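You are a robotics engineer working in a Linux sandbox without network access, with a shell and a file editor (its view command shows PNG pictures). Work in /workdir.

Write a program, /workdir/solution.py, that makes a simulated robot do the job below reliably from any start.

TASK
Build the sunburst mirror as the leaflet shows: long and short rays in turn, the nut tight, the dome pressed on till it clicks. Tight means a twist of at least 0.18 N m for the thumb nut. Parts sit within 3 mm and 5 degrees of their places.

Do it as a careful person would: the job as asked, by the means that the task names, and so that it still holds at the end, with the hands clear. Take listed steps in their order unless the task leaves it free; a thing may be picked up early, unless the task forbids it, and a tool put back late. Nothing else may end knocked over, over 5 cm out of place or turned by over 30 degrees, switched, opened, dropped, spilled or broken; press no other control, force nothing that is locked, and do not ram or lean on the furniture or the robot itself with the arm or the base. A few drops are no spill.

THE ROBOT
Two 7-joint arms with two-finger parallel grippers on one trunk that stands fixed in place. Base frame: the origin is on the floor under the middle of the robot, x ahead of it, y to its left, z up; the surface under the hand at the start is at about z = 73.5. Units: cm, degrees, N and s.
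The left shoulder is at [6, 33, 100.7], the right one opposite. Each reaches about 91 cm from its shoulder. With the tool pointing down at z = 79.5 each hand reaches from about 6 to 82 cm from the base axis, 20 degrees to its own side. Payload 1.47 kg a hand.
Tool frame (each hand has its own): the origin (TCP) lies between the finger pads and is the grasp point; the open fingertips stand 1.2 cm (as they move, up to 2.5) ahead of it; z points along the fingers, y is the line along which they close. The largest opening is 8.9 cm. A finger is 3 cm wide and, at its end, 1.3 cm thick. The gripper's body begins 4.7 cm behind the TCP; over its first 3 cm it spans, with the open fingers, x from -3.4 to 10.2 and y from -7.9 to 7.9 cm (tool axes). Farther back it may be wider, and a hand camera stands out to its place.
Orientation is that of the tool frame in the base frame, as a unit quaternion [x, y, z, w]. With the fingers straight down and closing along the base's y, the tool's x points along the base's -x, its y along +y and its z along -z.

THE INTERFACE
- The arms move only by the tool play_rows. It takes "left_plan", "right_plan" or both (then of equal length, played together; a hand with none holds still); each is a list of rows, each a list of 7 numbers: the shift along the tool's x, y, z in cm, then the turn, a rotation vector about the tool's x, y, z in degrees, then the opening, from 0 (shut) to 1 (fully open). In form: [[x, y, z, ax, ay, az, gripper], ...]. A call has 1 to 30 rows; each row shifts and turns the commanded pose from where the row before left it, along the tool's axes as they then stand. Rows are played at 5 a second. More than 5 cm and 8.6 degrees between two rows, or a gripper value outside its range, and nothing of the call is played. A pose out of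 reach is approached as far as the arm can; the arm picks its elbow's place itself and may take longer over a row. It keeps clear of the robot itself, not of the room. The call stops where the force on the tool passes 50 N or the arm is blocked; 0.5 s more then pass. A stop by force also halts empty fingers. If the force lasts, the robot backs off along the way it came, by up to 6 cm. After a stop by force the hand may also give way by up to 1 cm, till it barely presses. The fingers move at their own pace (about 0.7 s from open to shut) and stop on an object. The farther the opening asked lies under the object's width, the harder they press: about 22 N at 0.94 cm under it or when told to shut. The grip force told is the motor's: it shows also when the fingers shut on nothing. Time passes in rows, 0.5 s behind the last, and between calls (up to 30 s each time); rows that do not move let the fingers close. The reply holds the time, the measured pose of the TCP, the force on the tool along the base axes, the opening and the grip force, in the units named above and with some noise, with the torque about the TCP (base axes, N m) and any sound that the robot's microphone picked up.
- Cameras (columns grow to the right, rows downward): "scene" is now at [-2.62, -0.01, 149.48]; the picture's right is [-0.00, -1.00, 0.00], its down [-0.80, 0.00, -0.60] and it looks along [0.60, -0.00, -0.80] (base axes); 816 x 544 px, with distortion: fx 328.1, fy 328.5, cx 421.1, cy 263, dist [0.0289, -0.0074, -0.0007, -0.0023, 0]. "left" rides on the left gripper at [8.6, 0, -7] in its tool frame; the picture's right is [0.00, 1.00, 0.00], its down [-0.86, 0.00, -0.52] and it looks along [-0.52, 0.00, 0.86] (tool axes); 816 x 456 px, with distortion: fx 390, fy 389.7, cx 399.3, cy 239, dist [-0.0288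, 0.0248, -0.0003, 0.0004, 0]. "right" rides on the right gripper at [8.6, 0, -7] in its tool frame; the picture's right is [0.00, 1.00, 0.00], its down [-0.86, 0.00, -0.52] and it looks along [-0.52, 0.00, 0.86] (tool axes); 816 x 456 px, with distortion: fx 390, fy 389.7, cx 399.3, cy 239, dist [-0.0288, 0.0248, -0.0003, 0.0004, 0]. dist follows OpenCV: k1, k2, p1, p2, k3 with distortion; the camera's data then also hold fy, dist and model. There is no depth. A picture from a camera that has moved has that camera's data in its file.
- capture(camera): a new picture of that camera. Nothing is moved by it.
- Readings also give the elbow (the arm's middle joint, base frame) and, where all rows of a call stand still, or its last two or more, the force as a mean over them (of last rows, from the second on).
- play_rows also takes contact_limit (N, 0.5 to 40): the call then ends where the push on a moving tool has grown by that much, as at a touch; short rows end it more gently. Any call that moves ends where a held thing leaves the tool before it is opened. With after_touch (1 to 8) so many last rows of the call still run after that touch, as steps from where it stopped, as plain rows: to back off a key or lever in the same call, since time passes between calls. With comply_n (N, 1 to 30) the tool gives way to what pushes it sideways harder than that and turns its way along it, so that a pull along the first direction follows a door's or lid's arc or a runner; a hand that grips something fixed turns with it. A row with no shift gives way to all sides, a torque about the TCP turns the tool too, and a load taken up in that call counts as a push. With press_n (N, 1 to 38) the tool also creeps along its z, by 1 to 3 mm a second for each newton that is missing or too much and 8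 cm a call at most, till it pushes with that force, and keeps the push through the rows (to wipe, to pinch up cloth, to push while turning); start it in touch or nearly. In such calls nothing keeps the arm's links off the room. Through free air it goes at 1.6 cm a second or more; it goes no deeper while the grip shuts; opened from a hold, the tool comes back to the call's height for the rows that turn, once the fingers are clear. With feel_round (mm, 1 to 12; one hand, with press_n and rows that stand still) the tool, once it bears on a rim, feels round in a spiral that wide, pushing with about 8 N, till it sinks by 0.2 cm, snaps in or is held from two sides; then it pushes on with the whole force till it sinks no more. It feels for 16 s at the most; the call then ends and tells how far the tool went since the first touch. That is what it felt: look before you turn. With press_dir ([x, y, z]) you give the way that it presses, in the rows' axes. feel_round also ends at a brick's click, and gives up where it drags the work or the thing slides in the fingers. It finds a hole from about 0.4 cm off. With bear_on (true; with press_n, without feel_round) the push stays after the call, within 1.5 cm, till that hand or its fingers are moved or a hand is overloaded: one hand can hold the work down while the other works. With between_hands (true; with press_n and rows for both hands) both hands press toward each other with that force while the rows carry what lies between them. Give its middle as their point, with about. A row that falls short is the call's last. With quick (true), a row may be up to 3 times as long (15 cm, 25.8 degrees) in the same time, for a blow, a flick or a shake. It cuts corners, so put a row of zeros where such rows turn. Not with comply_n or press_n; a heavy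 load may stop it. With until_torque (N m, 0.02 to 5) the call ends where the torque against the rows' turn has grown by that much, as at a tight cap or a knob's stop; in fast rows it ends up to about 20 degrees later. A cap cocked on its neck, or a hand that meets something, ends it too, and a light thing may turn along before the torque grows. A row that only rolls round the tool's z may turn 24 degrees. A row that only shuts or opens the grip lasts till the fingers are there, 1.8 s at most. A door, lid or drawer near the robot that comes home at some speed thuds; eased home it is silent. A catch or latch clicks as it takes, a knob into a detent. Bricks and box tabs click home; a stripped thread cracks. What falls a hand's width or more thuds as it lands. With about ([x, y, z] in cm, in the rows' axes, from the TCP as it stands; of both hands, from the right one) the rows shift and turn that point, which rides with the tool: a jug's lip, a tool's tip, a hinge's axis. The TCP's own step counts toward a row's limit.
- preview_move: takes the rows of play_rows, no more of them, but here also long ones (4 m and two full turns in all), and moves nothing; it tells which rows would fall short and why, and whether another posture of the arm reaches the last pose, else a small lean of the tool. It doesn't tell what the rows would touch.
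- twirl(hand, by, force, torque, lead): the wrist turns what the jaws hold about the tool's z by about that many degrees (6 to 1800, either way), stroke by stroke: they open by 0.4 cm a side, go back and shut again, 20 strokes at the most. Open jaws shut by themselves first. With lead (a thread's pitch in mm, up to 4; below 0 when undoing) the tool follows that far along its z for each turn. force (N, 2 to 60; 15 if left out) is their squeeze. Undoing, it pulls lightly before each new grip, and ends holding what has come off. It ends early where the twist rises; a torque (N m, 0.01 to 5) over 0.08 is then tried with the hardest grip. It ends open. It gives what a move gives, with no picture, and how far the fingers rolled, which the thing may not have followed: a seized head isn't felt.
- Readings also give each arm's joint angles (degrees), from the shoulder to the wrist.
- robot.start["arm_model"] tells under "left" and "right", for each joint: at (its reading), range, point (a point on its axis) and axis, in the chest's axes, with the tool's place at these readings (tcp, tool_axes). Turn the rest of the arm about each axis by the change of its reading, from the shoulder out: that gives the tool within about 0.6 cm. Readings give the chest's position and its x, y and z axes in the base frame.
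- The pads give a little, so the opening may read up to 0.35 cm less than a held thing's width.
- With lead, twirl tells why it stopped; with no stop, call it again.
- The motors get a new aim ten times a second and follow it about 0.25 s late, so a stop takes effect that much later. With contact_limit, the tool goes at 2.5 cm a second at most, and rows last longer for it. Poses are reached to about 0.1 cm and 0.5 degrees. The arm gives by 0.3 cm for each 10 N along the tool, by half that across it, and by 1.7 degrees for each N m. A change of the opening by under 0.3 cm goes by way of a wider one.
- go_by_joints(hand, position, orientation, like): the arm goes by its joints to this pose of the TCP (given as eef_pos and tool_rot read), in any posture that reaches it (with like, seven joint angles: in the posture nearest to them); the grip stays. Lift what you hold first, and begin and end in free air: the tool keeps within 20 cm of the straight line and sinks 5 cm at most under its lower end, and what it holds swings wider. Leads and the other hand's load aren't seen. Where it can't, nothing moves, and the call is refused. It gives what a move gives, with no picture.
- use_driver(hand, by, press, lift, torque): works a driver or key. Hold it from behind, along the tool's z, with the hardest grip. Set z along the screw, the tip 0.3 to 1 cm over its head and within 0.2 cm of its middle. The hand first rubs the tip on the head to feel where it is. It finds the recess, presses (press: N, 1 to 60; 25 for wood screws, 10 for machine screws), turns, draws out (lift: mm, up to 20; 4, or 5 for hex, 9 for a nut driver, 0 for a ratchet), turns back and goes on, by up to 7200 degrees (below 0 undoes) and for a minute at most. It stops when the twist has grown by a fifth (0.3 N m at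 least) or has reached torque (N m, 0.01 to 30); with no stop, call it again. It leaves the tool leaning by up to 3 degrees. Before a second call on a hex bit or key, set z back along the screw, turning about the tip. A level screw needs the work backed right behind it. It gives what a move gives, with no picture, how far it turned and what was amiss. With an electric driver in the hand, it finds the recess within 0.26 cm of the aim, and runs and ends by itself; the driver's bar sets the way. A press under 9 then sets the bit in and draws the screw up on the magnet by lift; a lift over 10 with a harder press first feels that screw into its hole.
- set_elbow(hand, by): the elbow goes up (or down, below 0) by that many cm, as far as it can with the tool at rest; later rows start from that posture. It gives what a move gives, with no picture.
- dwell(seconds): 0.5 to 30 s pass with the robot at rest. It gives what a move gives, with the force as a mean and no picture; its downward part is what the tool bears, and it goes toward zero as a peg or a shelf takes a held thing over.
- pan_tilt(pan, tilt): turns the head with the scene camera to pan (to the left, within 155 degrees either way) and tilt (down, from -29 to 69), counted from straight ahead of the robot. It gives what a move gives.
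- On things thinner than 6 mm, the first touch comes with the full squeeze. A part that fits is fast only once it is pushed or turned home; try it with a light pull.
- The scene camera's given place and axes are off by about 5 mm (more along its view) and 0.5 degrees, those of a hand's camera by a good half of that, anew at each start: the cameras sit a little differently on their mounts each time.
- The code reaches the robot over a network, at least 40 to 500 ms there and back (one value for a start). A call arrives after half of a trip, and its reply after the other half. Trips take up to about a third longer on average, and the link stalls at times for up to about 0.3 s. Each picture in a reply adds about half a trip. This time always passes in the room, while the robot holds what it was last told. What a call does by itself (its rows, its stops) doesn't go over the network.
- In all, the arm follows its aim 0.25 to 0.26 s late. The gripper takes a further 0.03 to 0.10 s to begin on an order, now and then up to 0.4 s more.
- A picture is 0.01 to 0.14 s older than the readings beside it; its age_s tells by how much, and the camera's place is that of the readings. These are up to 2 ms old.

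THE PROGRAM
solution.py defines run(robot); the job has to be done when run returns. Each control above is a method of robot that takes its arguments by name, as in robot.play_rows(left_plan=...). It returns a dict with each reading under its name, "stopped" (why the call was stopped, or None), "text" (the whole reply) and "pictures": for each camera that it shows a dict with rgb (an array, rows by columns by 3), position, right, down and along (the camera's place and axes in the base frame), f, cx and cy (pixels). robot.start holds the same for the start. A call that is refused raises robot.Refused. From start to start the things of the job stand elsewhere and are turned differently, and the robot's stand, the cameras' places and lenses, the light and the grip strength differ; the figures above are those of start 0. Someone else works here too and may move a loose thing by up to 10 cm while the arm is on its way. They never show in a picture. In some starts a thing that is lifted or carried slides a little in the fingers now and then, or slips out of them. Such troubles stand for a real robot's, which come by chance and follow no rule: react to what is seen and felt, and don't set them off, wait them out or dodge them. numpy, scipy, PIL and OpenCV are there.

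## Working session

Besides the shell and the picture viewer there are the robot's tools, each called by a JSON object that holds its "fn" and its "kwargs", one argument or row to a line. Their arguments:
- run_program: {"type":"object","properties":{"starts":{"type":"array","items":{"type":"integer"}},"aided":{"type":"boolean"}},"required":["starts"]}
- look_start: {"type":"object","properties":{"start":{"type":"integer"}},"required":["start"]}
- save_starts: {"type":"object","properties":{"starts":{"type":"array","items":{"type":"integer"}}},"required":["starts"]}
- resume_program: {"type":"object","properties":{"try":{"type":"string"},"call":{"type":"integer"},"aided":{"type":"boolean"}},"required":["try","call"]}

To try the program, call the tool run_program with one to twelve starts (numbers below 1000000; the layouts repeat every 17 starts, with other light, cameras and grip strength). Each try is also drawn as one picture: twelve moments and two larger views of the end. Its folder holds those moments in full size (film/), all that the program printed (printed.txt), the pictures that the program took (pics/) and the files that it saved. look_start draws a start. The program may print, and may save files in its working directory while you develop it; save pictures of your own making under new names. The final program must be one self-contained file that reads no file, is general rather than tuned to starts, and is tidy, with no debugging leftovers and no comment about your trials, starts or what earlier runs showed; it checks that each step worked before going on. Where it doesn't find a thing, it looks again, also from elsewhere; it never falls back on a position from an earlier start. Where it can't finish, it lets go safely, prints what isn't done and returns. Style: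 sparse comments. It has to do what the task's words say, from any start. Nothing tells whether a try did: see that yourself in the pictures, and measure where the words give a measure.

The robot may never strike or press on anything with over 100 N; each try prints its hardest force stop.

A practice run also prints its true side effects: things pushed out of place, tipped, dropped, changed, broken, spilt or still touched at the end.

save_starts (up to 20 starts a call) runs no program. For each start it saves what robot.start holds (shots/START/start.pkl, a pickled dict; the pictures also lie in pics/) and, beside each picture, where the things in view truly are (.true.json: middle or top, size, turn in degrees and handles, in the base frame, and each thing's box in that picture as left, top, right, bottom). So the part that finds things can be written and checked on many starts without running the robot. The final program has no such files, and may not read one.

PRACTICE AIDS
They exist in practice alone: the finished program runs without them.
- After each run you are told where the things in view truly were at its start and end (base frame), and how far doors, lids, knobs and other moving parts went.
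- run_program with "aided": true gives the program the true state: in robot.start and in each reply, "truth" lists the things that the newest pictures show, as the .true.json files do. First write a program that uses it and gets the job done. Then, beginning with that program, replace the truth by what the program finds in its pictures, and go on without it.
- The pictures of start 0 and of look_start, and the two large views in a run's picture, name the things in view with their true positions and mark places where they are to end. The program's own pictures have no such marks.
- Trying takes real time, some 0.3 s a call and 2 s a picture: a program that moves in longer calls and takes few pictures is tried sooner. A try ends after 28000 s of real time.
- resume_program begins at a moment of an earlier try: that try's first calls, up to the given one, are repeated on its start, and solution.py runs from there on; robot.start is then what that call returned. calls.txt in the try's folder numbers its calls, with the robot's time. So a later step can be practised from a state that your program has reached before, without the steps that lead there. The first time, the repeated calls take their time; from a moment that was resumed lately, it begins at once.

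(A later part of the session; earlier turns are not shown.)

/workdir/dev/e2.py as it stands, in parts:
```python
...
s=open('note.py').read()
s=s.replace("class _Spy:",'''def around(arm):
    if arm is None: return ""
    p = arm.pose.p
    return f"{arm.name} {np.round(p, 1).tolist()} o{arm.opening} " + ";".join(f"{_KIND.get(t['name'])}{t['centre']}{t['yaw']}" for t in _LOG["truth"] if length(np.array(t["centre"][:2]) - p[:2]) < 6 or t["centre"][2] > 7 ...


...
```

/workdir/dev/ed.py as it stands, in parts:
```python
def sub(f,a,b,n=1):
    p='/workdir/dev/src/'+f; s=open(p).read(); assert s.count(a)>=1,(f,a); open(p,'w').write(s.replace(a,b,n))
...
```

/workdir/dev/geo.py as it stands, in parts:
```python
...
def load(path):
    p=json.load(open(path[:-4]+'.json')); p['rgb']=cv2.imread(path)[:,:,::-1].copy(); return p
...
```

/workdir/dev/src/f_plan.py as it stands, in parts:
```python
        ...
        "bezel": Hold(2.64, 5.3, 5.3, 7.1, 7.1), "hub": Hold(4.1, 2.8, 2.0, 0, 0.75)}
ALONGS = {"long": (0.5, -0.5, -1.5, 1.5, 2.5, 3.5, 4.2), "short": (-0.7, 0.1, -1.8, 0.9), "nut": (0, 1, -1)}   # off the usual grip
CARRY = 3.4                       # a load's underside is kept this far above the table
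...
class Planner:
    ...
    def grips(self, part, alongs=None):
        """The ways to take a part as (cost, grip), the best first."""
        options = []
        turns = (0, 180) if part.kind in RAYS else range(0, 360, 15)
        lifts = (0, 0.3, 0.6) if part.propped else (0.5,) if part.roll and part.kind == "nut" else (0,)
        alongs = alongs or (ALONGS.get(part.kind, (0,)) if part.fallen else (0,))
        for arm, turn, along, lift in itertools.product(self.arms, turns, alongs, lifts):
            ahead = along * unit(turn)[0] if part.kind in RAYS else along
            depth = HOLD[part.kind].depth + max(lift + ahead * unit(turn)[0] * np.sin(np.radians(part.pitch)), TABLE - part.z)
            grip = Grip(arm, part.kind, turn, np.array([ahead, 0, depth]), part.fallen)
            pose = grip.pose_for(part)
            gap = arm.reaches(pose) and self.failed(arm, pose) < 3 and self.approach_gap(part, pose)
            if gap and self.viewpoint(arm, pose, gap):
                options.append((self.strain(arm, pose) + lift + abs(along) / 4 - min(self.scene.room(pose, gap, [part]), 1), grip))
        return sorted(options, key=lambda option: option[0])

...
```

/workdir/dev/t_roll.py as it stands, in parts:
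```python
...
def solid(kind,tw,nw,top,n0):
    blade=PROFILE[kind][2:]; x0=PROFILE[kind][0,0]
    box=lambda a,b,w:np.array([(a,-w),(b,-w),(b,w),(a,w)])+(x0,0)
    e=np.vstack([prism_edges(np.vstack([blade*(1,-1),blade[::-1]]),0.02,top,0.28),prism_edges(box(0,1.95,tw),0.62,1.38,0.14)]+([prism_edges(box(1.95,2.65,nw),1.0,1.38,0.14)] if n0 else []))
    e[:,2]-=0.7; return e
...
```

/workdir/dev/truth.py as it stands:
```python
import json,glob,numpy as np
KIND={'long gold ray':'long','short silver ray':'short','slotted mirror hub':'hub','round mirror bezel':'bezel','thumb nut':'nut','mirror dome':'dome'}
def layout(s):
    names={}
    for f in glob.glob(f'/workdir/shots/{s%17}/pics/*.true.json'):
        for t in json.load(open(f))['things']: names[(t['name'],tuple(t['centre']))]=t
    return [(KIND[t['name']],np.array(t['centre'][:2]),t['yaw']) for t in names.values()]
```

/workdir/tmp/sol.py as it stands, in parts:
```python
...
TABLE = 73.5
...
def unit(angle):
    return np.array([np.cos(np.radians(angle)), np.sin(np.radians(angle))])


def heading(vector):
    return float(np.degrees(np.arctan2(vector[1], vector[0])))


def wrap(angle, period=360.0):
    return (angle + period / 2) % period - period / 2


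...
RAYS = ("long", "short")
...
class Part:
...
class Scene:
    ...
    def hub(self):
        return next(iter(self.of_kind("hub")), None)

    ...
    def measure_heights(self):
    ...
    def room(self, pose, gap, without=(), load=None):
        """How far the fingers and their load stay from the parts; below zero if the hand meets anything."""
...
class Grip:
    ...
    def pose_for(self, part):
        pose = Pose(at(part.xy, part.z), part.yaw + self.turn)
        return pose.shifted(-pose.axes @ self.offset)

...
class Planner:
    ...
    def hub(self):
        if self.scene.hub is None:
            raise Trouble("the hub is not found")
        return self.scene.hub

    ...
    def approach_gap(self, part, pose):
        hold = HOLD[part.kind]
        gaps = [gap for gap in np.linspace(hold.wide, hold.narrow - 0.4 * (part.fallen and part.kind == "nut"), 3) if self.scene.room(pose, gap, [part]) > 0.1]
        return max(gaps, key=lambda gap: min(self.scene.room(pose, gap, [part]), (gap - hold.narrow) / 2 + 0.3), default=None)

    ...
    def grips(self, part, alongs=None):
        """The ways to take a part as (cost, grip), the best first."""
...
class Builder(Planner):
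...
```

```bash
cd /workdir; cat dev/src/e_scene.py dev/src/e_search.py; cat dev/t_tray.py; ls runs | tail -12; ls runs/029_start29 | head -20; ls tmp/*.pkl
```

```text
# ---------------------------------------------------------------- the table and what is on it

CELL = 0.5
GRID = np.dstack(np.meshgrid(np.arange(12, 102, CELL), np.arange(-72, 76, CELL), indexing="ij"))
LEVELS = np.arange(0.5, 29)


def box_points(xs, ys, zs, spacing):
    axes = [np.linspace(low, high, int((high - low) / spacing) + 2) for low, high in (xs, ys, zs)]
    points = np.array(list(itertools.product(*axes)))
    return points[np.any([np.isin(points[:, i], (axis[0], axis[-1])) for i, axis in enumerate(axes)], 0)]


BOXES = np.array([((-3.6, 10.4), (-7.9, 7.9), (-7.7, -4.6)), ((-4.8, 12.3), (-6.5, 6.5), (-14, -7.7)),
                  ((-5.5, 5.5), (-5.5, 5.5), (-29, -14))])
BODY = np.vstack([box_points(*box, 2.5) for box in BOXES])
FINGER = box_points((-1.5, 1.5), (0, 1.3), (-4.5, 0), 0.5)


def finger_points(gap):
    points = FINGER + (0, gap / 2, tip_ahead(gap))
    return np.vstack([points, points * (1, -1, 1)])


def hands_apart(one, other):
    points = (BODY @ other.axes.T + other.p - one.p) @ one.axes
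    outside = np.maximum(np.maximum(BOXES[:, None, :, 0] - points, points - BOXES[:, None, :, 1]), 0)
    return float(np.linalg.norm(outside, axis=-1).min())


def lookup(layer, points):
    index = np.round((np.asarray(points)[..., :2] - GRID[0, 0]) / CELL).astype(int)
    return layer[np.clip(index[..., 0], 0, len(layer) - 1), np.clip(index[..., 1], 0, layer.shape[1] - 1)]


def distance_from(mask):
    return ndimage.distance_transform_edt(~mask) * CELL


class Scene:
    """The job's parts, and the space that other things may take up: all that no picture has shown to be empty."""

    def __init__(self, hub=None):
        self.parts = []
        self.hub_model = hub or Part("hub", np.zeros(2))
        self.solid = np.ones(GRID.shape[:2] + LEVELS.shape, bool)
        self.bare = np.zeros(GRID.shape[:2], bool)
        self.inside = self.height = self.from_things = self.from_tall = None

    def of_kind(self, kind):
        return sorted((part for part in self.parts if part.kind == kind), key=lambda part: -part.score)

    @property
    def hub(self):
        return next(iter(self.of_kind("hub")), None)

    def pieces(self, without=()):
        return [piece for part in self.parts if part not in without for piece in part.pieces()]

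    def solids(self, without=()):
        return [solid for piece in self.pieces(without) for solid in piece.solids()]

    def missing(self):
        kinds = [piece.kind for piece in self.pieces()]
        return [kind for kind, count in NEEDED.items() for _ in range(count - kinds.count(kind))]

    def nearest(self, part, within):
        near = [other for other in self.of_kind(part.kind) if length(other.xy - part.xy) < within]
        return min(near, key=lambda other: length(other.xy - part.xy), default=None)

    def forget(self, part):
        self.parts = [other for other in self.parts if other is not part]

    def find_hub(self, view):
        """The hub with what is built on it, first looked for where it was."""
        if self.hub:
            if view.shows(self.hub.edges()[:, :3]).mean() < 0.3 or length(self.hub.xy - view.position[:2]) > 16:
                return []
            hub = view.refine(self.hub)
            if hub.score > 0.6:
                return [replace(hub, score=hub.score + 1)]
        return view.detect([self.hub_model])

    def observe(self, *views):
        built = [piece.kind for piece in self.hub_model.pieces()]
        models = [Part(kind, np.zeros(2)) for kind, count in NEEDED.items() if built.count(kind) < count]
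        hubs = [hub for view in views if view.arm for hub in self.find_hub(view)]
        if hubs:
            self.set_hub(max(hubs, key=lambda hub: hub.score))
        elif self.hub and any(view.misses(self.hub) for view in views):
            self.forget(self.hub)
        fallen = [part for part in self.parts if part.fallen]
        taken = fallen + (self.hub.pieces() if self.hub else [])
        loose = [part for part in self.parts if part.kind != "hub" and not part.fallen]
        found = []
        for part in sorted((p for view in views if view.arm for p in view.detect(models) + view.track(loose)), key=lambda p: -p.score):
            if not any(part.overlaps(other) for other in found + taken):
                found.append(part)
        self.parts = found + [part for part in self.parts if part.kind == "hub" or not (
            any(part.overlaps(other) for other in found) or any(view.misses(part) for view in views))]
        self.carve(views)

    def examine(self, views, centre, lost=None):
        """Observes, and searches these views of one place for all that is lost, missing or new, in whatever way it lies."""
        before = self.parts
        self.observe(*views)
        if len(views) < 3 or not views[0].arm.calibrated:
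            return
        new = [part for part in self.parts if part.kind != "hub" and length(part.xy - centre) < 14 and not any(
            old.kind == part.kind and length(old.xy - part.xy) < 1 for old in before)]
        self.parts = [part for part in self.parts if part not in new]
        wanted = Counter([lost]) | Counter(part.kind for part in new) | Counter(self.missing())
        for kind in [kind for kind in wanted.elements() if kind not in (None, "hub")][:3]:
            part = Search(views, centre, self.solids()).find(kind)
            note("search", part, "roll", part.roll, "pitch", float(part.pitch), truth=part)
            if part.score > 0.35:
                self.parts.append(replace(part, score=part.score + 1))
        self.parts += [part for part in new if not any(part.overlaps(other) for other in self.parts)]
        self.carve(views)

    def small_things(self):
        """Where low things lie that aren't known as parts."""
        things, count = ndimage.label(self.height > 0)
        return [GRID[things == i].mean(0) for i in range(1, count + 1) if np.sum(things == i) > 12 and self.height[things == i].max() < 7]

    def set_hub(self, hub):
        self.hub_model = hub
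        self.parts = [hub] + [part for part in self.parts if part.kind != "hub"]

    def carve(self, views):
        for view in views:
            table = (view.blue > -0.16).astype(np.uint8)
            table = cv2.morphologyEx(table, cv2.MORPH_CLOSE, np.ones((5, 5)))
            empty = table.copy()
            for piece in self.pieces():
                view.cover(empty, piece, 1, 0.7 if view.arm else 2.0)
            empty = cv2.erode(empty, np.ones((5, 5))) * view.open
            x, y, z = np.nonzero(self.solid)
            self.solid[x, y, z] = sample(empty, view.project(np.column_stack([GRID[x, y], TABLE + LEVELS[z]]))) == 0
            self.bare |= sample((view.blue > -0.1) * view.open, view.project(np.insert(GRID, 2, TABLE, 2))) > 0
        patches, _ = ndimage.label(ndimage.binary_opening(self.bare, iterations=3))
        top = np.argwhere(patches == 1 + np.bincount(patches.ravel(), minlength=2)[1:].argmax())
        if len(top) == 0:
            raise Trouble("the table is not in sight")
        hull = cv2.fillConvexPoly(np.zeros(patches.shape, np.uint8), cv2.convexHull(top[:, ::-1].astype(np.int32)), 1) > 0
        self.inside = distance_from(~hull) - distance_from(hull)
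        self.measure_heights()

    def measure_heights(self):
        self.height = np.cumprod(self.solid, 2).sum(2) * (self.inside > 1.5)
        self.height = np.where(self.height > 0, self.height + 0.8, 0)
        things, _ = ndimage.label(self.height > 0)
        for thing in np.unique(things[self.height > 20]):
            # A tall thing with a long straight foot toward the robot is a leaflet, and leans back from it.
            cells = things == thing
            depths = [GRID[cells] @ unit(angle) for angle in range(-35, 36)]
            depth = max((depth - depth.min() for depth in depths), key=lambda depth: np.sum(depth < 1.5))
            if np.sum(depth < 1.5) * CELL ** 2 > 18:
                self.height[cells] = np.minimum(self.height[cells], 2.5 + 2.0 * depth)
        self.from_things, self.from_tall = distance_from(self.height > 0), distance_from(self.height > 7)

    def room(self, pose, gap, without=(), load=None):
        """How far the fingers and their load stay from the parts; below zero if the hand meets anything."""
        fingers = finger_points(gap) @ pose.axes.T + pose.p
        points = np.vstack([fingers, BODY @ pose.axes.T + pose.p] + ([np.insert(load.rim(), 2, load.z, 1)] if load else []))
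        foreign = lookup(self.height, points)
        if np.any((foreign > 0) & (points[:, 2] < TABLE + foreign)):
            return -1.0
        room = 2.0
        for piece in self.solids(without):
            low = points[points[:, 2] < piece.z + piece.height + abs(piece.pitch) / 12 + 0.25]
            if len(low) and length(piece.xy - pose.p[:2]) < 22:
                room = min(room, piece.distance(low).min())
        return float(room)


# ---------------------------------------------------------------- parts that have fallen, and may lie any way up on anything

def prism_edges(corners, low, high, spacing):
    """Edges of a prism over a counterclockwise outline, each with the normals of the two faces that meet there."""
    sides = np.roll(corners, -1, 0) - corners
    normals = [at(unit(heading(side) - 90), 0) for side in sides]
    rows = []
    for i, (corner, side) in enumerate(zip(corners, sides)):
        for a, b, face in ((at(corner, low), at(corner + side, low), -UP), (at(corner, high), at(corner + side, high), UP),
                           (at(corner, low), at(corner, high), normals[i - 1])):
            count = int(length(b - a) / spacing)
            rows += [[*a + (t + 0.5) / count * (b - a), *(b - a) / length(b - a), 0, *face, *normals[i]] for t in range(count)]
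    return np.array(rows)


def solid_edges(kind):
    """A part's edges about its middle."""
    if kind not in RAYS:
        top, under = EDGES[kind], UNDERSIDE.get(kind, EDGES[kind][:0])
        outward = np.where(np.linalg.norm(under[:, :2], axis=1, keepdims=True) > RADIUS[kind] - 0.1, under[:, :3] / RADIUS[kind], -UP)
        edges = np.block([[top, np.tile(UP, (len(top), 2))], [under, np.tile(-UP, (len(under), 1)), outward]])
    else:
        blade = PROFILE[kind][2:]
        tang = np.array([(0, 0.6), (1.95, 0.6), (1.95, 1.0), (2.65, 1.0), (2.65, 1.4), (0, 1.4)]) + (PROFILE[kind][0, 0], 0)
        edges = np.vstack([prism_edges(np.vstack([blade * (1, -1), blade[::-1]]), 0.02, 1.35, 0.28),
                           prism_edges(tang, -0.49, 0.49, 0.14)[:, [0, 2, 1, 3, 5, 4, 6, 7, 9, 8, 10, 12, 11]]])
    edges[:, 2] -= HEIGHT[kind] / 2
    return edges


def attitude(yaw, pitch, roll):
    return Rotation.from_euler("ZYX", np.stack([yaw, -pitch, -roll], -1), degrees=True).as_matrix()


def facing(edges, axes, toward):
    """The edges that can be seen from a direction."""
    return edges[np.maximum(edges[:, 7:10] @ axes.T @ toward, edges[:, 10:] @ axes.T @ toward) > 0.1 * length(toward)]


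class Search:
    """Several views of one place, gathered into a volume of edges that the known parts don't account for."""
    RADIUS, STEP, LAYERS = 16, 0.3, 22
    DOUBT = {"nut": 0.28, "dome": 0.1}       # against upside down, since the outline of an upright part fits that too

    def __init__(self, views, centre, known):
        self.views, self.centre = views, centre
        edges, empty = [], []
        for z in TABLE + self.STEP * np.arange(self.LAYERS):
            maps, corners = zip(*(view.from_above(centre, self.RADIUS, z) for view in views))
            maps = np.array(maps)
            edges.append(maps[..., :2].sum(0) / np.maximum(maps.any(-1).sum(0), 2.5)[..., None])
            empty.append(np.clip(np.clip(-2 * maps[..., 2], 0, 1).sum(0) / 1.5, 0, 1))
        self.edges, self.empty = np.array(edges), np.array(empty)
        self.origin = at(corners[0], TABLE)
        steps = np.arange(self.edges.shape[1]) / SCALE
        grid = corners[0] + np.dstack(np.meshgrid(steps, steps))
        for piece in known:
            distance, top = piece.distance(grid), piece.z + piece.height - TABLE
            self.edges[:int((top + 0.4) / self.STEP) + 1, distance < 0.35] = 0
            self.empty[:int((top - 0.3) / self.STEP) + 1, distance < -0.1] = 1
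        self.empty[0] = 1

    def cells(self, points):
        index = np.round((points - self.origin) * (SCALE, SCALE, 1 / self.STEP)).astype(int)
        return tuple(np.clip(index[..., i], 0, size - 1) for i, size in zip((2, 1, 0), self.empty.shape))

    def core(self, kind):
        """Points well inside a part."""
        if kind in RAYS:
            return np.linspace((-2.4, 0, 0), (PROFILE[kind][-1, 0] - 0.8, 0, 0), 10)
        return np.insert(ring(0.75 * RADIUS[kind], 10), 2, 0, 1)

    def guesses(self, kind, roll):
        """Rough poses (x, y, z, yaw, pitch, roll) that match the volume, found by a narrowing random search."""
        rolled = attitude(0, 0, roll)
        edges = moved(facing(solid_edges(kind), rolled, UP), 0, rolled)
        edges = edges[abs(edges[:, 5]) < 0.5][::2].astype(np.float32)
        points = np.vstack([edges[:, :3], self.core(kind)])
        phase = np.exp(-2j * np.arctan2(edges[:, 4], edges[:, 3]))
        rng = np.random.default_rng(0)
        poses = rng.uniform((-14, -14, 0.6, -180, -30), (14, 14, 3.1 + HEIGHT[kind] / 2, 180, 30), (150000, 5)) + (*self.centre, TABLE, 0, 0)
        poses = poses[self.empty[self.cells(poses[:, :3])] < 0.9][:12000]
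        for blur in (2.0, 2.0, 1.5, 1.5, 1.0, 1.0, 0.7, 0.7):
            volume = ndimage.gaussian_filter(self.edges, (blur / 3, blur, blur, 0)) @ (1, 1j)
            cells = self.cells(points @ attitude(poses[:, 3], poses[:, 4], np.zeros(len(poses))).transpose(0, 2, 1) + poses[:, None, :3])
            match = -(volume[cells][:, :len(edges)] @ phase * np.exp(-2j * np.radians(poses[:, 3]))).real / len(edges)
            poses = poses[np.argsort(0.3 / blur * self.empty[cells][:, len(edges):].mean(1) - match)]
            best = self.distinct(poses, (1.5, 1.5, 9, 30 if kind in RAYS else 999))[:int(60 * blur ** 2)]
            poses = np.repeat(best, 6000 // len(best), 0)
            poses = np.vstack([best, poses + blur * rng.normal(0, (0.15, 0.15, 0.15, 2.5, 2.5), poses.shape)])
        best = self.distinct(best, (3, 3, 9, 60 if kind in RAYS else 999))[:3]
        if kind == "dome" and roll == 0:
            # The outline of a leaning dome passes for the top of a level one that lies lower.
            best = np.vstack([best, [(x, y, z + 0.75, yaw, 20) for x, y, z in best[:2, :3] for yaw in range(0, 360, 45)]])
        return np.insert(best, 5, roll, 1)

    @staticmethod
    def distinct(poses, sizes):
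        _, first = np.unique(np.floor(np.column_stack([poses[:, :3], poses[:, 3] % 360]) / sizes), axis=0, return_index=True)
        return poses[np.sort(first)]

    def fit(self, kind, pose, resting=False):
        """The pose moved onto the edges in all views, and the share of them that agree."""
        solid, start, pose = solid_edges(kind), pose, pose.copy()
        free = 4 if resting else 6

        def misfit(x):
            axes = attitude(*x[3:], *start[free:])
            prior = (x - start[:free]) * np.array((0.05, 0.05, 20 if resting else 0.05, 0.05, 0.05, 0.05))[:free]
            return np.concatenate([view.misfit(moved(edges, x[:3], axes), m) for view, edges, m in sights] + [prior])

        for reach in (6, 4, 2):
            axes, sights = attitude(*pose[3:]), []
            for view in self.views:
                edges = facing(solid, axes, view.position - pose[:3])[:, :7]
                sights.append((view, edges, view.measure(moved(edges, pose[:3], axes), reach)))
            pose[:free] = least_squares(misfit, pose[:free], loss="cauchy", f_scale=0.7, x_scale=(1, 1, 1, 15, 15, 40)[:free], max_nfev=8).x
        axes = attitude(*pose[3:])
        visible = sum(view.shows(moved(edges, pose[:3], axes)[:, :3]).sum() for view, edges, _ in sights)
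        agreeing = np.sum(abs(misfit(pose[:free])[:-free]) < 1.0) / max(visible, 1.2 * len(sights[0][1]))
        core = self.core(kind) @ axes.T + pose[:3]
        blue = np.concatenate([sample(view.blue, view.project(core))[view.shows(core)] for view in self.views] + [[0]])
        doubt = self.DOUBT.get(kind, 0) * (axes[2, 2] < 0) + 0.5 * np.mean(blue < GOLD) * (kind in SILVER)
        return pose, agreeing - self.empty[self.cells(core - 0.4 * UP)].mean() - doubt

    def find(self, kind):
        """The likeliest place of one such part that isn't known yet."""
        rolls = range(4) if kind in RAYS else (0, 2) if kind in UNDERSIDE else (0,)
        fits = [self.fit(kind, pose) for roll in rolls for pose in self.guesses(kind, 90 * roll)]
        pose, score = max(fits, key=lambda fit: fit[1])
        if kind in RAYS:
            part = Part(kind, pose[:2], pose[3], score=score, roll=round(pose[5] / 90) % 4, pitch=pose[4])
        else:
            normal = attitude(*pose[3:])[:, 2]
            part = Part(kind, pose[:2], heading(-normal * normal[2]), score=score, roll=2 * int(normal[2] < 0),
                        pitch=np.degrees(np.arccos(abs(normal[2]))))
        part.z = pose[2] - part.height / 2
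        rests = {roll: self.fit(kind, np.array([*pose[:2], TABLE + replace(part, roll=roll).height / 2, pose[3], 0, 90 * roll]), True)
                 for roll in rolls}
        roll = max(rolls, key=lambda roll: rests[roll][1])
        rest, rest_score = rests[roll]
        level = part.z < TABLE + 0.3 and abs(part.pitch) < (4 if kind in RAYS else 12)
        if level or (part.z < TABLE + 0.7 and rest_score > score - 0.05):
            return Part(kind, rest[:2], rest[3], score=score, roll=roll)
        return part
from off import *
import sol
sol.note=lambda *a,**k:None
class FakeRobot:
    def __init__(s,n): s.start=pickle.load(open(f'../shots/{n}/start.pkl','rb'))
def restore(f,n=2):
    d=pickle.load(open(f,'rb')); b=Builder(FakeRobot(n)); sc=b.scene
    sc.parts=[Part(**p) for p in d['parts']]; sc.hub_model=sc.hub
    sc.solid=np.unpackbits(d['solid'])[:sc.solid.size].reshape(sc.solid.shape)>0; sc.bare=d['bare']; sc.inside=d['inside']; sc.measure_heights()
    for a in b.arms: a.aim=a.park; a.calibrated=5
    return b
if __name__=='__main__':
    b=restore('../runs/034_start36/scene_165.pkl'); nut=b.scene.of_kind('nut')[0]; print(nut.xy-b.hub.xy,nut.z)
    for r in (2.0,2.3,2.6,2.85,3.05,3.15):
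        out=[]
        for a in (0,50,97,200,265):
            nut.xy=b.hub.xy+r*unit(a); nut.z=TABLE+1.85; g=b.grips(nut)
            if g:
                pose=g[0][1].pose_for(nut); gap=b.approach_gap(nut,pose); out.append(f"{len(g)}:a{g[0][1].offset[0]:.1f} d{g[0][1].offset[2]:.2f} g{gap:.1f} r{b.scene.room(pose,gap,[nut]):.2f}")
            else: out.append('none')
        print(r,out)
030_start106
030_start107
030_start108
030_start109
030_start110
030_start111
030_start112
030_start113
031_start36
032_start36
033_start36
034_start36
calls.txt
film
film.png
log.txt
pics
printed.txt
scene_107.pkl
scene_1137.pkl
scene_1237.pkl
scene_1288.pkl
scene_1312.pkl
scene_1393.pkl
scene_1487.pkl
scene_1585.pkl
scene_1680.pkl
scene_171.pkl
scene_226.pkl
scene_248.pkl
scene_398.pkl
scene_64.pkl
tmp/det0.pkl
tmp/det9.pkl
tmp/scene0.pkl
tmp/scene1.pkl
tmp/scene10.pkl
tmp/scene11.pkl
tmp/scene12.pkl
tmp/scene13.pkl
tmp/scene14.pkl
tmp/scene15.pkl
tmp/scene16.pkl
tmp/scene2.pkl
tmp/scene3.pkl
tmp/scene4.pkl
tmp/scene5.pkl
tmp/scene6.pkl
tmp/scene7.pkl
tmp/scene8.pkl
tmp/scene9.pkl
```

```bash
cd /workdir/dev; cat off.py | head -20; cat build.sh; cat > t_tray.py <<'EOF'
from off import *
import sol, sys
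sol.note=lambda *a,**k:None
class FakeRobot:
    def __init__(s,n): s.start=pickle.load(open(f'../shots/{n}/start.pkl','rb'))
def restore(f,n=2):
    d=pickle.load(open(f,'rb')); b=Builder(FakeRobot(n)); sc=b.scene
    sc.parts=[Part(**p) for p in d['parts']]; sc.hub_model=sc.hub
    sc.solid=np.unpackbits(d['solid'])[:sc.solid.size].reshape(sc.solid.shape)>0; sc.bare=d['bare']; sc.inside=d['inside']; sc.measure_heights()
    for a in b.arms: a.aim=a.park; a.calibrated=5
    return b
if __name__=='__main__':
    b=restore('../runs/029_start29/scene_1680.pkl'); print([(p.kind,p.stack,len(p.slots)) for p in b.scene.parts])
    b.hub.stack=['bezel']
    b.scene.parts=[p for p in b.scene.parts if p.kind in('hub','dome')]
    nut=Part('nut',b.hub.xy.copy()); b.scene.parts.append(nut)
    for z in (1.8,2.0):
      for r in (2.0,2.3,2.6,2.85,3.05,3.15):
        out=[]
        for a in (0,50,97,200,265):
            nut.xy=b.hub.xy+r*unit(a); nut.z=TABLE+z; g=b.grips(nut)
            if g:
                pose=g[0][1].pose_for(nut); gap=b.approach_gap(nut,pose); out.append(f"{len(g)}:a{g[0][1].offset[0]:.1f} d{g[0][1].offset[2]:.2f} g{gap:.1f} r{b.scene.room(pose,gap,[nut]):.2f}")
            else: out.append('none')
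        print(z,r,out)
EOF
cd ..; sh dev/build.sh; cd dev; python3 t_tray.py
```

```text
"""offline helpers"""
import sys,glob,json,time,pickle,os
sys.path.insert(0,'/workdir/dev')
import numpy as np, cv2
np.set_printoptions(suppress=True,precision=2,linewidth=200)
src=''.join(open(f).read() for f in sorted(glob.glob('/workdir/dev/src/*.py')))
_t=f'/workdir/tmp/sol{os.getpid()}.tmp'; open(_t,'w').write(src); os.replace(_t,'/workdir/tmp/sol.py'); sys.path.insert(0,'/workdir/tmp')
from sol import *
from geo import load
from truth import layout
class FakeArm:
    def __init__(s,p,opening=1.0,mount=None):
        A=np.array([p['right'],p['down'],p['along']],float); u,_,v=np.linalg.svd(A); A=u@v
        a=np.radians(31.2); C=np.array([[0,1,0],[-np.cos(a),0,-np.sin(a)],[-np.sin(a),0,np.cos(a)]])
        R=A.T@C; s.pose=Pose.of(np.array(p['position'])-R@[8.6,0,-7],R); s.opening=opening; s.mount=np.zeros(6) if mount is None else mount
def view(f,opening=1.0,mount=None):
    p=load(f); v=View(p,None if 'scene' in f else FakeArm(p,opening,mount)); v.file=f; return v
def survey(s):
    d=f"/workdir/runs/{'017' if s<9 else '018'}_start{s}/pics"
    return [view(f) for f in sorted(glob.glob(d+'/*.png')) if '000_' not in f]
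cd /workdir && cat dev/src/*.py dev/note.py > solution.py && python3 -m py_compile solution.py
[('hub', ['bezel', 'nut'], 12), ('dome', [], 0), ('short', [], 0)]
1.8 2.0 ['21:a1.0 d2.65 g4.4 r0.25', '21:a1.0 d2.65 g4.4 r0.11', '16:a-1.0 d2.95 g4.0 r0.22', '21:a-1.0 d2.65 g4.4 r0.11', '26:a1.0 d2.65 g4.4 r0.11']
1.8 2.3 ['6:a1.0 d2.95 g4.0 r0.24', '12:a1.0 d2.95 g3.5 r0.27', '16:a-1.0 d2.95 g3.5 r0.18', '12:a-1.0 d2.95 g3.5 r0.27', '14:a1.0 d2.95 g3.5 r0.27']
1.8 2.6 ['6:a1.0 d2.95 g3.5 r0.20', 'none', 'none', 'none', 'none']
1.8 2.85 ['none', 'none', 'none', 'none', 'none']
1.8 3.05 ['none', 'none', 'none', 'none', 'none']
1.8 3.15 ['none', 'none', 'none', 'none', 'none']
2.0 2.0 ['27:a1.0 d2.65 g4.0 r0.43', '27:a1.0 d2.65 g4.0 r0.29', '24:a-1.0 d2.65 g4.0 r0.22', '27:a-1.0 d2.65 g4.0 r0.29', '33:a1.0 d2.65 g4.0 r0.29']
2.0 2.3 ['9:a1.0 d2.65 g4.0 r0.24', '18:a1.0 d2.65 g3.5 r0.27', '24:a-1.0 d2.65 g3.5 r0.18', '18:a-1.0 d2.65 g3.5 r0.27', '21:a1.0 d2.65 g3.5 r0.27']
2.0 2.6 ['9:a1.0 d2.65 g3.5 r0.20', 'none', 'none', 'none', 'none']
2.0 2.85 ['none', 'none', 'none', 'none', 'none']
2.0 3.05 ['none', 'none', 'none', 'none', 'none']
2.0 3.15 ['none', 'none', 'none', 'none', 'none']
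```

```bash
cd /workdir/dev; python3 - <<'EOF'
from ed import *
sub('src/f_plan.py','"nut": (0, 1, -1)}','"nut": (0, 0.8, -0.8, 1.1, -1.1, 1.35, -1.35)}')
EOF
cat ed.py; python3 t_tray.py
```

```text
def sub(f,a,b,n=1):
    p='/workdir/dev/src/'+f; s=open(p).read(); assert s.count(a)>=1,(f,a); open(p,'w').write(s.replace(a,b,n))
def between(f,a,b,new):
    p='/workdir/dev/src/'+f; s=open(p).read(); i=s.index(a); j=s.index(b,i) if b else len(s); open(p,'w').write(s[:i]+new+s[j:])
[('hub', ['bezel', 'nut'], 12), ('dome', [], 0), ('short', [], 0)]
1.8 2.0 ['21:a1.0 d2.65 g4.4 r0.25', '21:a1.0 d2.65 g4.4 r0.11', '16:a-1.0 d2.95 g4.0 r0.22', '21:a-1.0 d2.65 g4.4 r0.11', '26:a1.0 d2.65 g4.4 r0.11']
1.8 2.3 ['6:a1.0 d2.95 g4.0 r0.24', '12:a1.0 d2.95 g3.5 r0.27', '16:a-1.0 d2.95 g3.5 r0.18', '12:a-1.0 d2.95 g3.5 r0.27', '14:a1.0 d2.95 g3.5 r0.27']
1.8 2.6 ['6:a1.0 d2.95 g3.5 r0.20', 'none', 'none', 'none', 'none']
1.8 2.85 ['none', 'none', 'none', 'none', 'none']
1.8 3.05 ['none', 'none', 'none', 'none', 'none']
1.8 3.15 ['none', 'none', 'none', 'none', 'none']
2.0 2.0 ['27:a1.0 d2.65 g4.0 r0.43', '27:a1.0 d2.65 g4.0 r0.29', '24:a-1.0 d2.65 g4.0 r0.22', '27:a-1.0 d2.65 g4.0 r0.29', '33:a1.0 d2.65 g4.0 r0.29']
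2.0 2.3 ['9:a1.0 d2.65 g4.0 r0.24', '18:a1.0 d2.65 g3.5 r0.27', '24:a-1.0 d2.65 g3.5 r0.18', '18:a-1.0 d2.65 g3.5 r0.27', '21:a1.0 d2.65 g3.5 r0.27']
2.0 2.6 ['9:a1.0 d2.65 g3.5 r0.20', 'none', 'none', 'none', 'none']
2.0 2.85 ['none', 'none', 'none', 'none', 'none']
2.0 3.05 ['none', 'none', 'none', 'none', 'none']
2.0 3.15 ['none', 'none', 'none', 'none', 'none']Traceback (most recent call last):
  File "<stdin>", line 2, in <module>
  File "/workdir/dev/ed.py", line 2, in sub
    p='/workdir/dev/src/'+f; s=open(p).read(); assert s.count(a)>=1,(f,a); open(p,'w').write(s.replace(a,b,n))
                               ~~~~^^^
FileNotFoundError: [Errno 2] No such file or directory: '/workdir/dev/src/src/f_plan.py'
```

```bash
cd /workdir/dev; python3 - <<'EOF'
from ed import *
sub('f_plan.py','"nut": (0, 1, -1)}','"nut": (0, 0.8, -0.8, 1.1, -1.1, 1.35, -1.35)}')
EOF
time python3 t_tray.py; cat x6.py xres.py res.sh note.py; cat ../runs/034_start36/log.txt | tail -40
```

```text
[('hub', ['bezel', 'nut'], 12), ('dome', [], 0), ('short', [], 0)]
1.8 2.0 ['63:a1.4 d2.65 g4.4 r0.44', '63:a1.4 d2.65 g4.4 r0.30', '84:a-1.4 d2.65 g4.4 r0.21', '63:a-1.4 d2.65 g4.4 r0.30', '75:a1.4 d2.65 g4.4 r0.30']
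1.8 2.3 ['36:a1.4 d2.65 g4.4 r0.28', '33:a1.4 d2.65 g4.4 r0.12', '32:a-1.1 d2.95 g3.5 r0.25', '33:a-1.4 d2.65 g4.4 r0.12', '40:a1.4 d2.65 g4.4 r0.12']
1.8 2.6 ['12:a1.4 d2.95 g4.0 r0.27', '18:a1.1 d2.95 g3.5 r0.11', '16:a-1.4 d2.95 g3.5 r0.18', '18:a-1.1 d2.95 g3.5 r0.11', '22:a1.1 d2.95 g3.5 r0.11']
1.8 2.85 ['6:a1.4 d2.95 g4.0 r0.11', 'none', 'none', 'none', 'none']
1.8 3.05 ['6:a1.4 d2.95 g3.5 r0.13', 'none', 'none', 'none', 'none']
1.8 3.15 ['none', 'none', 'none', 'none', 'none']
2.0 2.0 ['81:a1.1 d2.65 g4.0 r0.49', '81:a1.4 d2.65 g4.0 r0.49', '108:a-0.8 d2.65 g3.5 r0.28', '81:a-1.4 d2.65 g4.0 r0.49', '96:a1.4 d2.65 g4.0 r0.49']
2.0 2.3 ['45:a1.4 d2.65 g4.0 r0.46', '45:a1.4 d2.65 g4.0 r0.30', '48:a-1.1 d2.65 g3.5 r0.25', '45:a-1.4 d2.65 g4.0 r0.30', '54:a1.4 d2.65 g4.0 r0.30']
2.0 2.6 ['18:a1.4 d2.65 g4.0 r0.27', '27:a1.1 d2.65 g3.5 r0.11', '24:a-1.4 d2.65 g3.5 r0.18', '27:a-1.1 d2.65 g3.5 r0.11', '33:a1.1 d2.65 g3.5 r0.11']
2.0 2.85 ['9:a1.4 d2.65 g4.0 r0.11', 'none', 'none', 'none', 'none']
2.0 3.05 ['9:a1.4 d2.65 g3.5 r0.13', 'none', 'none', 'none', 'none']
2.0 3.15 ['none', 'none', 'none', 'none', 'none']


import time as _time
_X = {"drops": [], "rng": np.random.default_rng(5)}
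_bring = Builder.bring


def _dropping(self, arm, yaw, height):
    if not _X["drop"]:
        return _bring(self, arm, yaw, height)
    rng, kind, hub = _X["rng"], arm.grip.kind, self.scene.hub
    goal = self.viewpoint(arm, Pose(at(hub.xy, TABLE + arm.grip.offset[2]), yaw), 4.0, height)
    d = goal.p - arm.aim.p; d[2] = 0; d /= length(d)
    self.travel(arm, goal.shifted(-d * rng.uniform(5, 14)))
    step = (arm.aim.axes.T @ d * rng.uniform(0.3, 2.5)).tolist(); wide = HOLD[kind].wide + 1
    arm.play([step + [0, 0, 0, arm.gap]] * 2 + [step + [0, 0, 0, wide]] * 2 + [[0] * 6 + [wide]] * 3); arm.aim = arm.pose; arm.gap = wide
    raise Trouble("TESTDROP " + kind)


def _stop(*a, **k):
    raise Trouble("TESTSTOP")


def _until(self, word):
    for _ in range(7):
        try:
            if _X.get("troubled") or self.current.grip:
                _X["troubled"] = False
                self.recover(self.current)
            self.step()
        except Trouble as e:
            note("TROUBLE", e, self.readings["clock"], around(self.current), int(_time.time() - _X["t0"]))
            _X["troubled"] = True
            if word in str(e):
                return True
        if _time.time() - _X["t0"] > 2700:
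            break
    return False


def _test(self):
    _X["t0"] = _time.time()
    _inject(self)
    _X["drop"] = True
    for kind in ["nut", "dome"] * 7:
        self.add_nut = self.add_dome if kind == "dome" else Builder.add_nut.__get__(self)
        if _time.time() - _X["t0"] > 2700 or not _until(self, "TESTDROP"): return


Builder.bring = _dropping
Builder.build = _test


def _inject(self):
    """State of a resumed try, from the truth."""
    for arm in self.arms:
        arm.set_gap(max(arm.opening, 4.0))
    self.lift_off()
    self.robot.pan_tilt(pan=0, tilt=50)
    T = self.robot.capture(camera="scene")["truth"]
    h = next(t for t in T if "hub" in t["name"]); xy = np.array(h["centre"][:2])
    hub = Part("hub", xy, h["yaw"] % 30)
    for t in T:
        k, d = _KIND.get(t["name"]), np.array(t["centre"][:2]) - xy
        if k in RAYS and length(d) < 9:
            hub.slots[int(round((heading(d) - hub.yaw) / 30)) % 12] = k
    hub.stack = [k for k in ("bezel", "nut") if any(_KIND.get(t["name"]) == k and length(np.array(t["centre"][:2]) - xy) < 1 for t in T)]
    for slot in range(12):
        hub.slots.setdefault(slot, hub.slots.get((slot + 6) % 12))
    for arm in self.arms:
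        arm.mount, arm.calibrated = np.array(_MOUNTS[arm.name]), 5
    note("inject", hub, len(hub.slots), hub.stack)
    self.scene.hub_model = hub
    self.rays_checked = len(hub.slots) == 12
    self.snug = self.tight = "nut" in hub.stack
    self.lift_off = lambda: None
    self.survey()
    self.current = self.arms[1]
cd /workdir/dev; sh build.sh; python3 -c "import idx; print('\n_MOUNTS =', idx.mounts('$1'))" >> ../solution.py; shift; cat xres.py "$@" >> ../solution.py; python3 lint.py ../solution.py


_LOG = {"robot": None, "truth": []}
_KIND = {'long gold ray': 'long', 'short silver ray': 'short', 'slotted mirror hub': 'hub', 'round mirror bezel': 'bezel', 'thumb nut': 'nut', 'mirror dome': 'dome'}


def note(*items, truth=None):
    def text(v):
        if isinstance(v, Part):
            return f"<{v.kind} {v.xy[0]:.2f} {v.xy[1]:.2f} {wrap(v.yaw):.1f} z{v.z - TABLE:.2f} s{v.score:.2f}>"
        if isinstance(v, np.ndarray):
            return str(np.round(v, 2).tolist())
        return f"{v:.2f}" if isinstance(v, float) else str(v)[:260]
    line = f"{_LOG.get('calls', 0):4d} " + " ".join(text(v) for v in items)
    if truth is not None:
        near = [t for t in _LOG["truth"] if _KIND.get(t["name"]) == truth.kind]
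        if near:
            def place(t):
                back = (PROFILE[truth.kind][0, 0] + PROFILE[truth.kind][-1, 0]) / 2 if truth.kind in RAYS else 0
                return np.array(t["centre"][:2]) - back * unit(t["yaw"])
            t = min(near, key=lambda t: length(place(t) - truth.xy))
            line += f" | true {np.round(place(t) - truth.xy, 2).tolist()} z {t['centre'][2]} yaw {t['yaw']} t{t.get('tilt')}"
    with open("log.txt", "a") as f:
        f.write(line + "\n")


def dump(b):
    import pickle
    try:
        sc = b.scene
        data = dict(parts=[dict(vars(p), view=None) for p in sc.parts], hub=dict(vars(sc.hub_model), view=None), solid=np.packbits(sc.solid),
                    bare=sc.bare, inside=sc.inside, failures=[(n, vars(p)) for n, p in b.failures], mounts=[a.mount for a in b.arms])
        pickle.dump(data, open(f"scene_{_LOG['calls']}.pkl", "wb"))
    except Exception as e:
        return repr(e)


def around(arm):
    if arm is None: return ""
    p = arm.pose.p
    return f"{arm.name} {np.round(p, 1).tolist()} o{arm.opening} " + ";".join(f"{_KIND.get(t['name'])}{t['centre']}{t['yaw']}" for t in _LOG["truth"] if length(np.array(t["centre"][:2]) - p[:2]) < 6 or t["centre"][2] > 74.35 and _KIND.get(t["name"]) in RAYS).replace(" ", "")


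class _Spy:
    def __init__(self, robot):
        self._robot = robot
        _LOG["calls"] = 0

    def __getattr__(self, name):
        thing = getattr(self._robot, name)
        if name in ("start", "Refused"):
            return thing

        def call(**arguments):
            reply = thing(**arguments)
            _LOG["calls"] += 1
            if reply.get("truth"):
                _LOG["truth"] = reply["truth"]
            if reply.get("heard"):
                note("HEARD", reply["heard"])
            return reply
        return call


_run = run


def run(robot):
    import traceback
    try:
        _run(_Spy(robot))
    except Exception:
        with open("log.txt", "a") as f:
            f.write(traceback.format_exc())
        raise
   8 inject <hub 49.90 1.20 19.0 z0.00 s0.00> 12 ['bezel']
  36 survey [('dome', 1.36)] 3
  39 sight <nut 46.26 -44.50 0.0 z0.00 s1.74> | true [0.04, 0.0] z 74.1 yaw -173.0 t0
  45 grasp right <nut 46.26 -44.50 0.0 z0.00 s1.74> 165 4.40 2.95 [-0.07, -0.03, 0.02]
  49 TROUBLE TESTDROP nut 989.10 right [51.2, -4.4, 82.7] o5.34 hub[49.9,1.2,74.9]169.0;long[56.3,-4.6,74.2]-43.0;short[52.1,-5.4,74.2]-71.0;long[48.3,-7.3,74.2]-101.0;short[45.3,-4.1,74.2]-132.0;bezel[49.8,1.2,75.6]-49.0;nut[50.8,-6.9,75.5]-28.0 128
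  61 search <nut 50.80 -6.90 113.9 z1.55 s0.78> roll 0 pitch 1.91 | true [-0.0, -0.0] z 75.5 yaw -28.0 t0
  68 grasp right <nut 50.80 -6.90 113.9 z1.55 s1.78> 150 4.40 2.95 [-0.08, -0.0, 0.04]
  89 search <nut 37.02 -13.10 -40.5 z0.00 s0.78> roll 0 pitch 0.00 | true [-0.02, 0.0] z 74.1 yaw -33.0 t0
  94 sight <dome 42.75 -18.50 0.0 z0.00 s1.54> | true [-0.05, 0.0] z 74.6 yaw 147.0 t0
 100 grasp right <dome 42.75 -18.50 0.0 z0.00 s1.54> 195 6.90 5.44 [-0.1, 0.0, -0.08]
 103 TROUBLE TESTDROP dome 1119.50 right [46.3, -5.9, 83.0] o7.95 short[52.1,-5.4,74.2]-71.0;long[48.3,-7.3,74.2]-101.0;short[45.3,-4.1,74.2]-132.0;dome[46.0,-7.4,76.0]176.0 298
 115 search <dome 46.05 -7.35 -11.1 z1.43 s0.72> roll 0 pitch 5.37 | true [-0.05, -0.05] z 76.0 yaw 176.0 t0
 121 grasp right <dome 46.05 -7.35 -11.1 z1.43 s1.73> 225 6.90 5.49 [-0.04, -0.03, 0.05]
 142 search <dome 44.20 -18.07 176.5 z0.00 s0.73> roll 0 pitch 0.00 | true [-0.0, 0.07] z 74.6 yaw -144.0 t0
 147 sight <nut 36.98 -13.13 0.0 z0.00 s1.63> | true [0.02, 0.03] z 74.1 yaw -33.0 t0
 150 grasp right <nut 36.98 -13.13 0.0 z0.00 s1.63> 210 4.40 3.01 [-0.04, -0.08, -0.1]
 153 TROUBLE TESTDROP nut 1252.00 right [50.9, -1.0, 82.5] o5.37 hub[49.9,1.2,74.9]169.0;short[52.1,-5.4,74.2]-71.0;bezel[49.8,1.2,75.6]-49.0;nut[49.3,-1.6,75.9]76.0 444
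 165 search <nut 49.34 -1.60 -13.0 z1.99 s0.72> roll 0 pitch 2.18 | true [-0.04, -0.0] z 75.9 yaw 76.0 t0
 165 TROUBLE the parts in question can't be moved 1273.50 right [50.8, 0.4, 90.5] o0.96 hub[49.9,1.2,74.9]169.0;short[52.1,-5.4,74.2]-71.0;bezel[49.8,1.2,75.6]-49.0;nut[49.3,-1.6,75.9]76.0 485
 177 TROUBLE the parts in question can't be moved 1305.30 right [52.2, -0.2, 90.5] o0.96 hub[49.9,1.2,74.9]169.0;short[52.1,-5.4,74.2]-71.0;bezel[49.8,1.2,75.6]-49.0;nut[49.3,-1.6,75.9]76.0 526
 189 TROUBLE the parts in question can't be moved 1330.10 right [52.1, 1.2, 90.4] o0.96 hub[49.9,1.2,74.9]169.0;short[54.5,6.4,74.2]47.0;bezel[49.8,1.2,75.6]-49.0;nut[49.3,-1.6,75.9]76.0 563
 201 TROUBLE the parts in question can't be moved 1355.10 right [53.5, 0.6, 90.5] o0.96 hub[49.9,1.2,74.9]169.0;long[56.3,-4.6,74.2]-43.0;long[58.0,3.8,74.2]17.0;short[54.5,6.4,74.2]47.0;bezel[49.8,1.2,75.6]-49.0;nut[49.3,-1.6,75.9]76.0 601
 213 TROUBLE the parts in question can't be moved 1379.60 right [53.4, 2.0, 90.5] o0.96 hub[49.9,1.2,74.9]169.0;long[58.0,3.8,74.2]17.0;short[54.5,6.4,74.2]47.0;bezel[49.8,1.2,75.6]-49.0;nut[49.3,-1.6,75.9]76.0 635
 225 TROUBLE the parts in question can't be moved 1404.20 right [54.8, 1.3, 90.5] o0.96 hub[49.9,1.2,74.9]169.0;long[58.0,3.8,74.2]17.0;short[54.5,6.4,74.2]47.0;bezel[49.8,1.2,75.6]-49.0 672
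 237 TROUBLE the parts in question can't be moved 1428.20 right [54.6, 2.7, 90.5] o0.96 hub[49.9,1.2,74.9]169.0;long[58.0,3.8,74.2]17.0;short[54.5,6.4,74.2]47.0;bezel[49.8,1.2,75.6]-49.0 710
real	1m14.436s
user	1m14.252s
sys	0m0.368s
```

```bash
cd /workdir/dev; python3 - <<'EOF'
from ed import *
sub('f_plan.py','''        turns = (0, 180) if part.kind in RAYS else range(0, 360, 15)
''','''        outward = wrap(heading(part.xy - self.scene.hub_model.xy) - part.yaw, 15) * part.propped
        turns = (0, 180) if part.kind in RAYS else outward + np.arange(0, 360, 15)
''')
EOF
sed -i 's/for z in (1.8,2.0):/for z in (2.0,):/' t_tray.py; time python3 t_tray.py; grep -n "grip.turn\|\.turn" src/*.py
```

```text
[('hub', ['bezel', 'nut'], 12), ('dome', [], 0), ('short', [], 0)]
2.0 2.0 ['81:a1.1 d2.65 g4.0 r0.49', '81:a1.1 d2.65 g4.0 r0.49', '108:a-1.1 d2.65 g4.0 r0.49', '72:a-1.1 d2.65 g4.0 r0.49', '99:a1.1 d2.65 g4.0 r0.49']
2.0 2.3 ['45:a1.4 d2.65 g4.0 r0.46', '45:a1.4 d2.65 g4.0 r0.46', '60:a-1.4 d2.65 g4.0 r0.46', '42:a-1.4 d2.65 g4.0 r0.46', '57:a1.4 d2.65 g4.0 r0.46']
2.0 2.6 ['18:a1.4 d2.65 g4.0 r0.27', '18:a1.4 d2.65 g4.0 r0.27', '24:a-1.4 d2.65 g4.0 r0.27', '18:a-1.4 d2.65 g4.0 r0.27', '24:a1.4 d2.65 g4.0 r0.27']
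2.0 2.85 ['9:a1.4 d2.65 g4.0 r0.11', '9:a1.4 d2.65 g4.0 r0.11', '12:a-1.4 d2.65 g4.0 r0.11', '9:a-1.4 d2.65 g4.0 r0.11', '12:a1.4 d2.65 g4.0 r0.11']
2.0 3.05 ['9:a1.4 d2.65 g3.5 r0.13', '9:a1.4 d2.65 g3.5 r0.13', '12:a-1.4 d2.65 g3.5 r0.13', '9:a-1.4 d2.65 g3.5 r0.13', '12:a1.4 d2.65 g3.5 r0.13']
2.0 3.15 ['none', 'none', 'none', 'none', 'none']
src/f_plan.py:35:        pose = Pose(at(part.xy, part.z), part.yaw + self.turn)
src/f_plan.py:40:        pose = Pose(middle, part.yaw + self.turn, lean(direction, angle))
src/f_plan.py:45:        return Part(self.kind, p[:2], pose.yaw - self.turn, p[2])
src/f_plan.py:152:                options.append((cost + 0.5 * (grip.turn != 0) + length(ray.xy - pose.p[:2]) / 30, ray, grip, slot))
src/f_plan.py:193:                spot = Part(grip.kind, xy, azimuth + 180 + twist - grip.turn)
src/f_plan.py:205:            angle, height, along = 45, 6.5, grip.offset[0] * unit(grip.turn)[0] - 3.5
src/f_plan.py:209:            rolls, spin, turns = (2,), grip.turn, (grip.turn + 90, grip.turn - 90)
src/g_job.py:136:        note("grasp", arm.name, part, grip.turn, gap, arm.opening, arm.pose.p - pose.p)
src/g_job.py:411:        seat = replace(self.bring(arm, yaw, 6.5).seat(kind), yaw=yaw - arm.grip.turn)
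real	0m40.134s
user	0m39.909s
sys	0m0.404s
```

```bash
cd /workdir; cat runs/030_start102/printed.txt; echo ---; cat runs/030_start112/printed.txt; echo ---; cat runs/030_start109/printed.txt; echo; tail -150 runs/030_start102/calls.txt | cut -c1-170 | head -110; wc -l runs/034_start36/calls.txt; sed -n '570,578p' runs/034_start36/calls.txt | cut -c1-150
```

```text
the nut doesn't come tight
---
the left arm was stopped in row 10 (left hand): the held thing left the tool; the commanded pose is now the measured one
the fingers missed the long
the nut is not in the fingers
the nut doesn't come tight
---
the nut doesn't go onto the stud

521 1212.5 s play_rows
522 1213.5 s play_rows
523 1214.6 s play_rows
524 1215.6 s play_rows
525 1219.6 s play_rows
526 1221.4 s play_rows
527 1224.7 s play_rows
528 1225.7 s play_rows
529 1226.7 s play_rows
530 1227.8 s play_rows
531 1228.8 s play_rows
532 1233.0 s play_rows
533 1234.5 s play_rows
534 1237.5 s play_rows
535 1238.5 s play_rows
536 1239.5 s play_rows
537 1240.5 s play_rows
538 1242.3 s play_rows
539 1243.5 s play_rows
540 1246.6 s play_rows
541 1246.9 s capture
542 1253.4 s play_rows
543 1254.4 s play_rows
544 1256.0 s play_rows
545 1260.8 s play_rows
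546 1263.0 s play_rows
547 1266.2 s play_rows
548 1269.1 s play_rows
549 1270.3 s play_rows
550 1275.1 s play_rows
551 1276.5 s play_rows
552 1278.0 s play_rows
553 1279.0 s play_rows
554 1280.0 s play_rows
555 1281.2 s play_rows
556 1284.4 s play_rows
557 1285.9 s play_rows
558 1287.1 s play_rows
559 1288.1 s play_rows
560 1289.1 s play_rows
561 1290.1 s play_rows
562 1291.1 s play_rows
563 1292.3 s play_rows
564 1295.8 s play_rows
565 1297.2 s play_rows
566 1298.5 s play_rows
567 1299.5 s play_rows
568 1300.5 s play_rows
569 1301.5 s play_rows
570 1302.5 s play_rows
571 1303.8 s play_rows
572 1307.1 s play_rows
573 1308.5 s play_rows
574 1309.8 s play_rows
575 1310.8 s play_rows
576 1311.8 s play_rows
577 1312.8 s play_rows
578 1313.9 s play_rows
579 1315.1 s play_rows
580 1318.6 s play_rows
581 1320.0 s play_rows
582 1321.4 s play_rows
583 1322.4 s play_rows
584 1323.5 s play_rows
585 1324.5 s play_rows
586 1325.5 s play_rows
587 1326.7 s play_rows
588 1330.3 s play_rows
589 1331.8 s play_rows
590 1333.2 s play_rows
591 1334.2 s play_rows
592 1335.4 s play_rows
593 1336.4 s play_rows
594 1337.4 s play_rows
595 1338.6 s play_rows
596 1342.5 s play_rows
597 1343.9 s play_rows
598 1345.3 s play_rows
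599 1346.3 s play_rows
600 1347.5 s play_rows
601 1349.2 s play_rows
602 1351.2 s play_rows
603 1356.2 s play_rows
604 1357.4 s go_by_joints
605 1358.4 s play_rows
606 1360.0 s play_rows
607 1365.2 s play_rows
608 1365.5 s capture
609 1369.6 s play_rows
610 1369.9 s capture
611 1373.9 s play_rows
612 1374.2 s capture
613 1378.2 s play_rows
614 1378.5 s capture
615 1382.5 s play_rows
616 1382.8 s capture
617 1389.6 s play_rows
618 1393.0 s play_rows
619 1393.3 s capture
620 1399.9 s play_rows
621 1400.9 s play_rows
622 1401.9 s play_rows
623 1403.0 s play_rows
624 1404.0 s play_rows
625 1405.2 s play_rows
626 1412.0 s play_rows
627 1413.0 s play_rows
628 1415.3 s play_rows
629 1418.0 s play_rows
630 1421.0 s play_rows
658 runs/034_start36/calls.txt
570 1241.4 s play_rows
571 1242.7 s play_rows
572 1244.3 s play_rows
573 1250.0 s play_rows
574 1252.0 s play_rows
575 1252.9 s play_rows
576 1254.3 s play_rows
577 1257.8 s play_rows
578 1258.0 s capture
```

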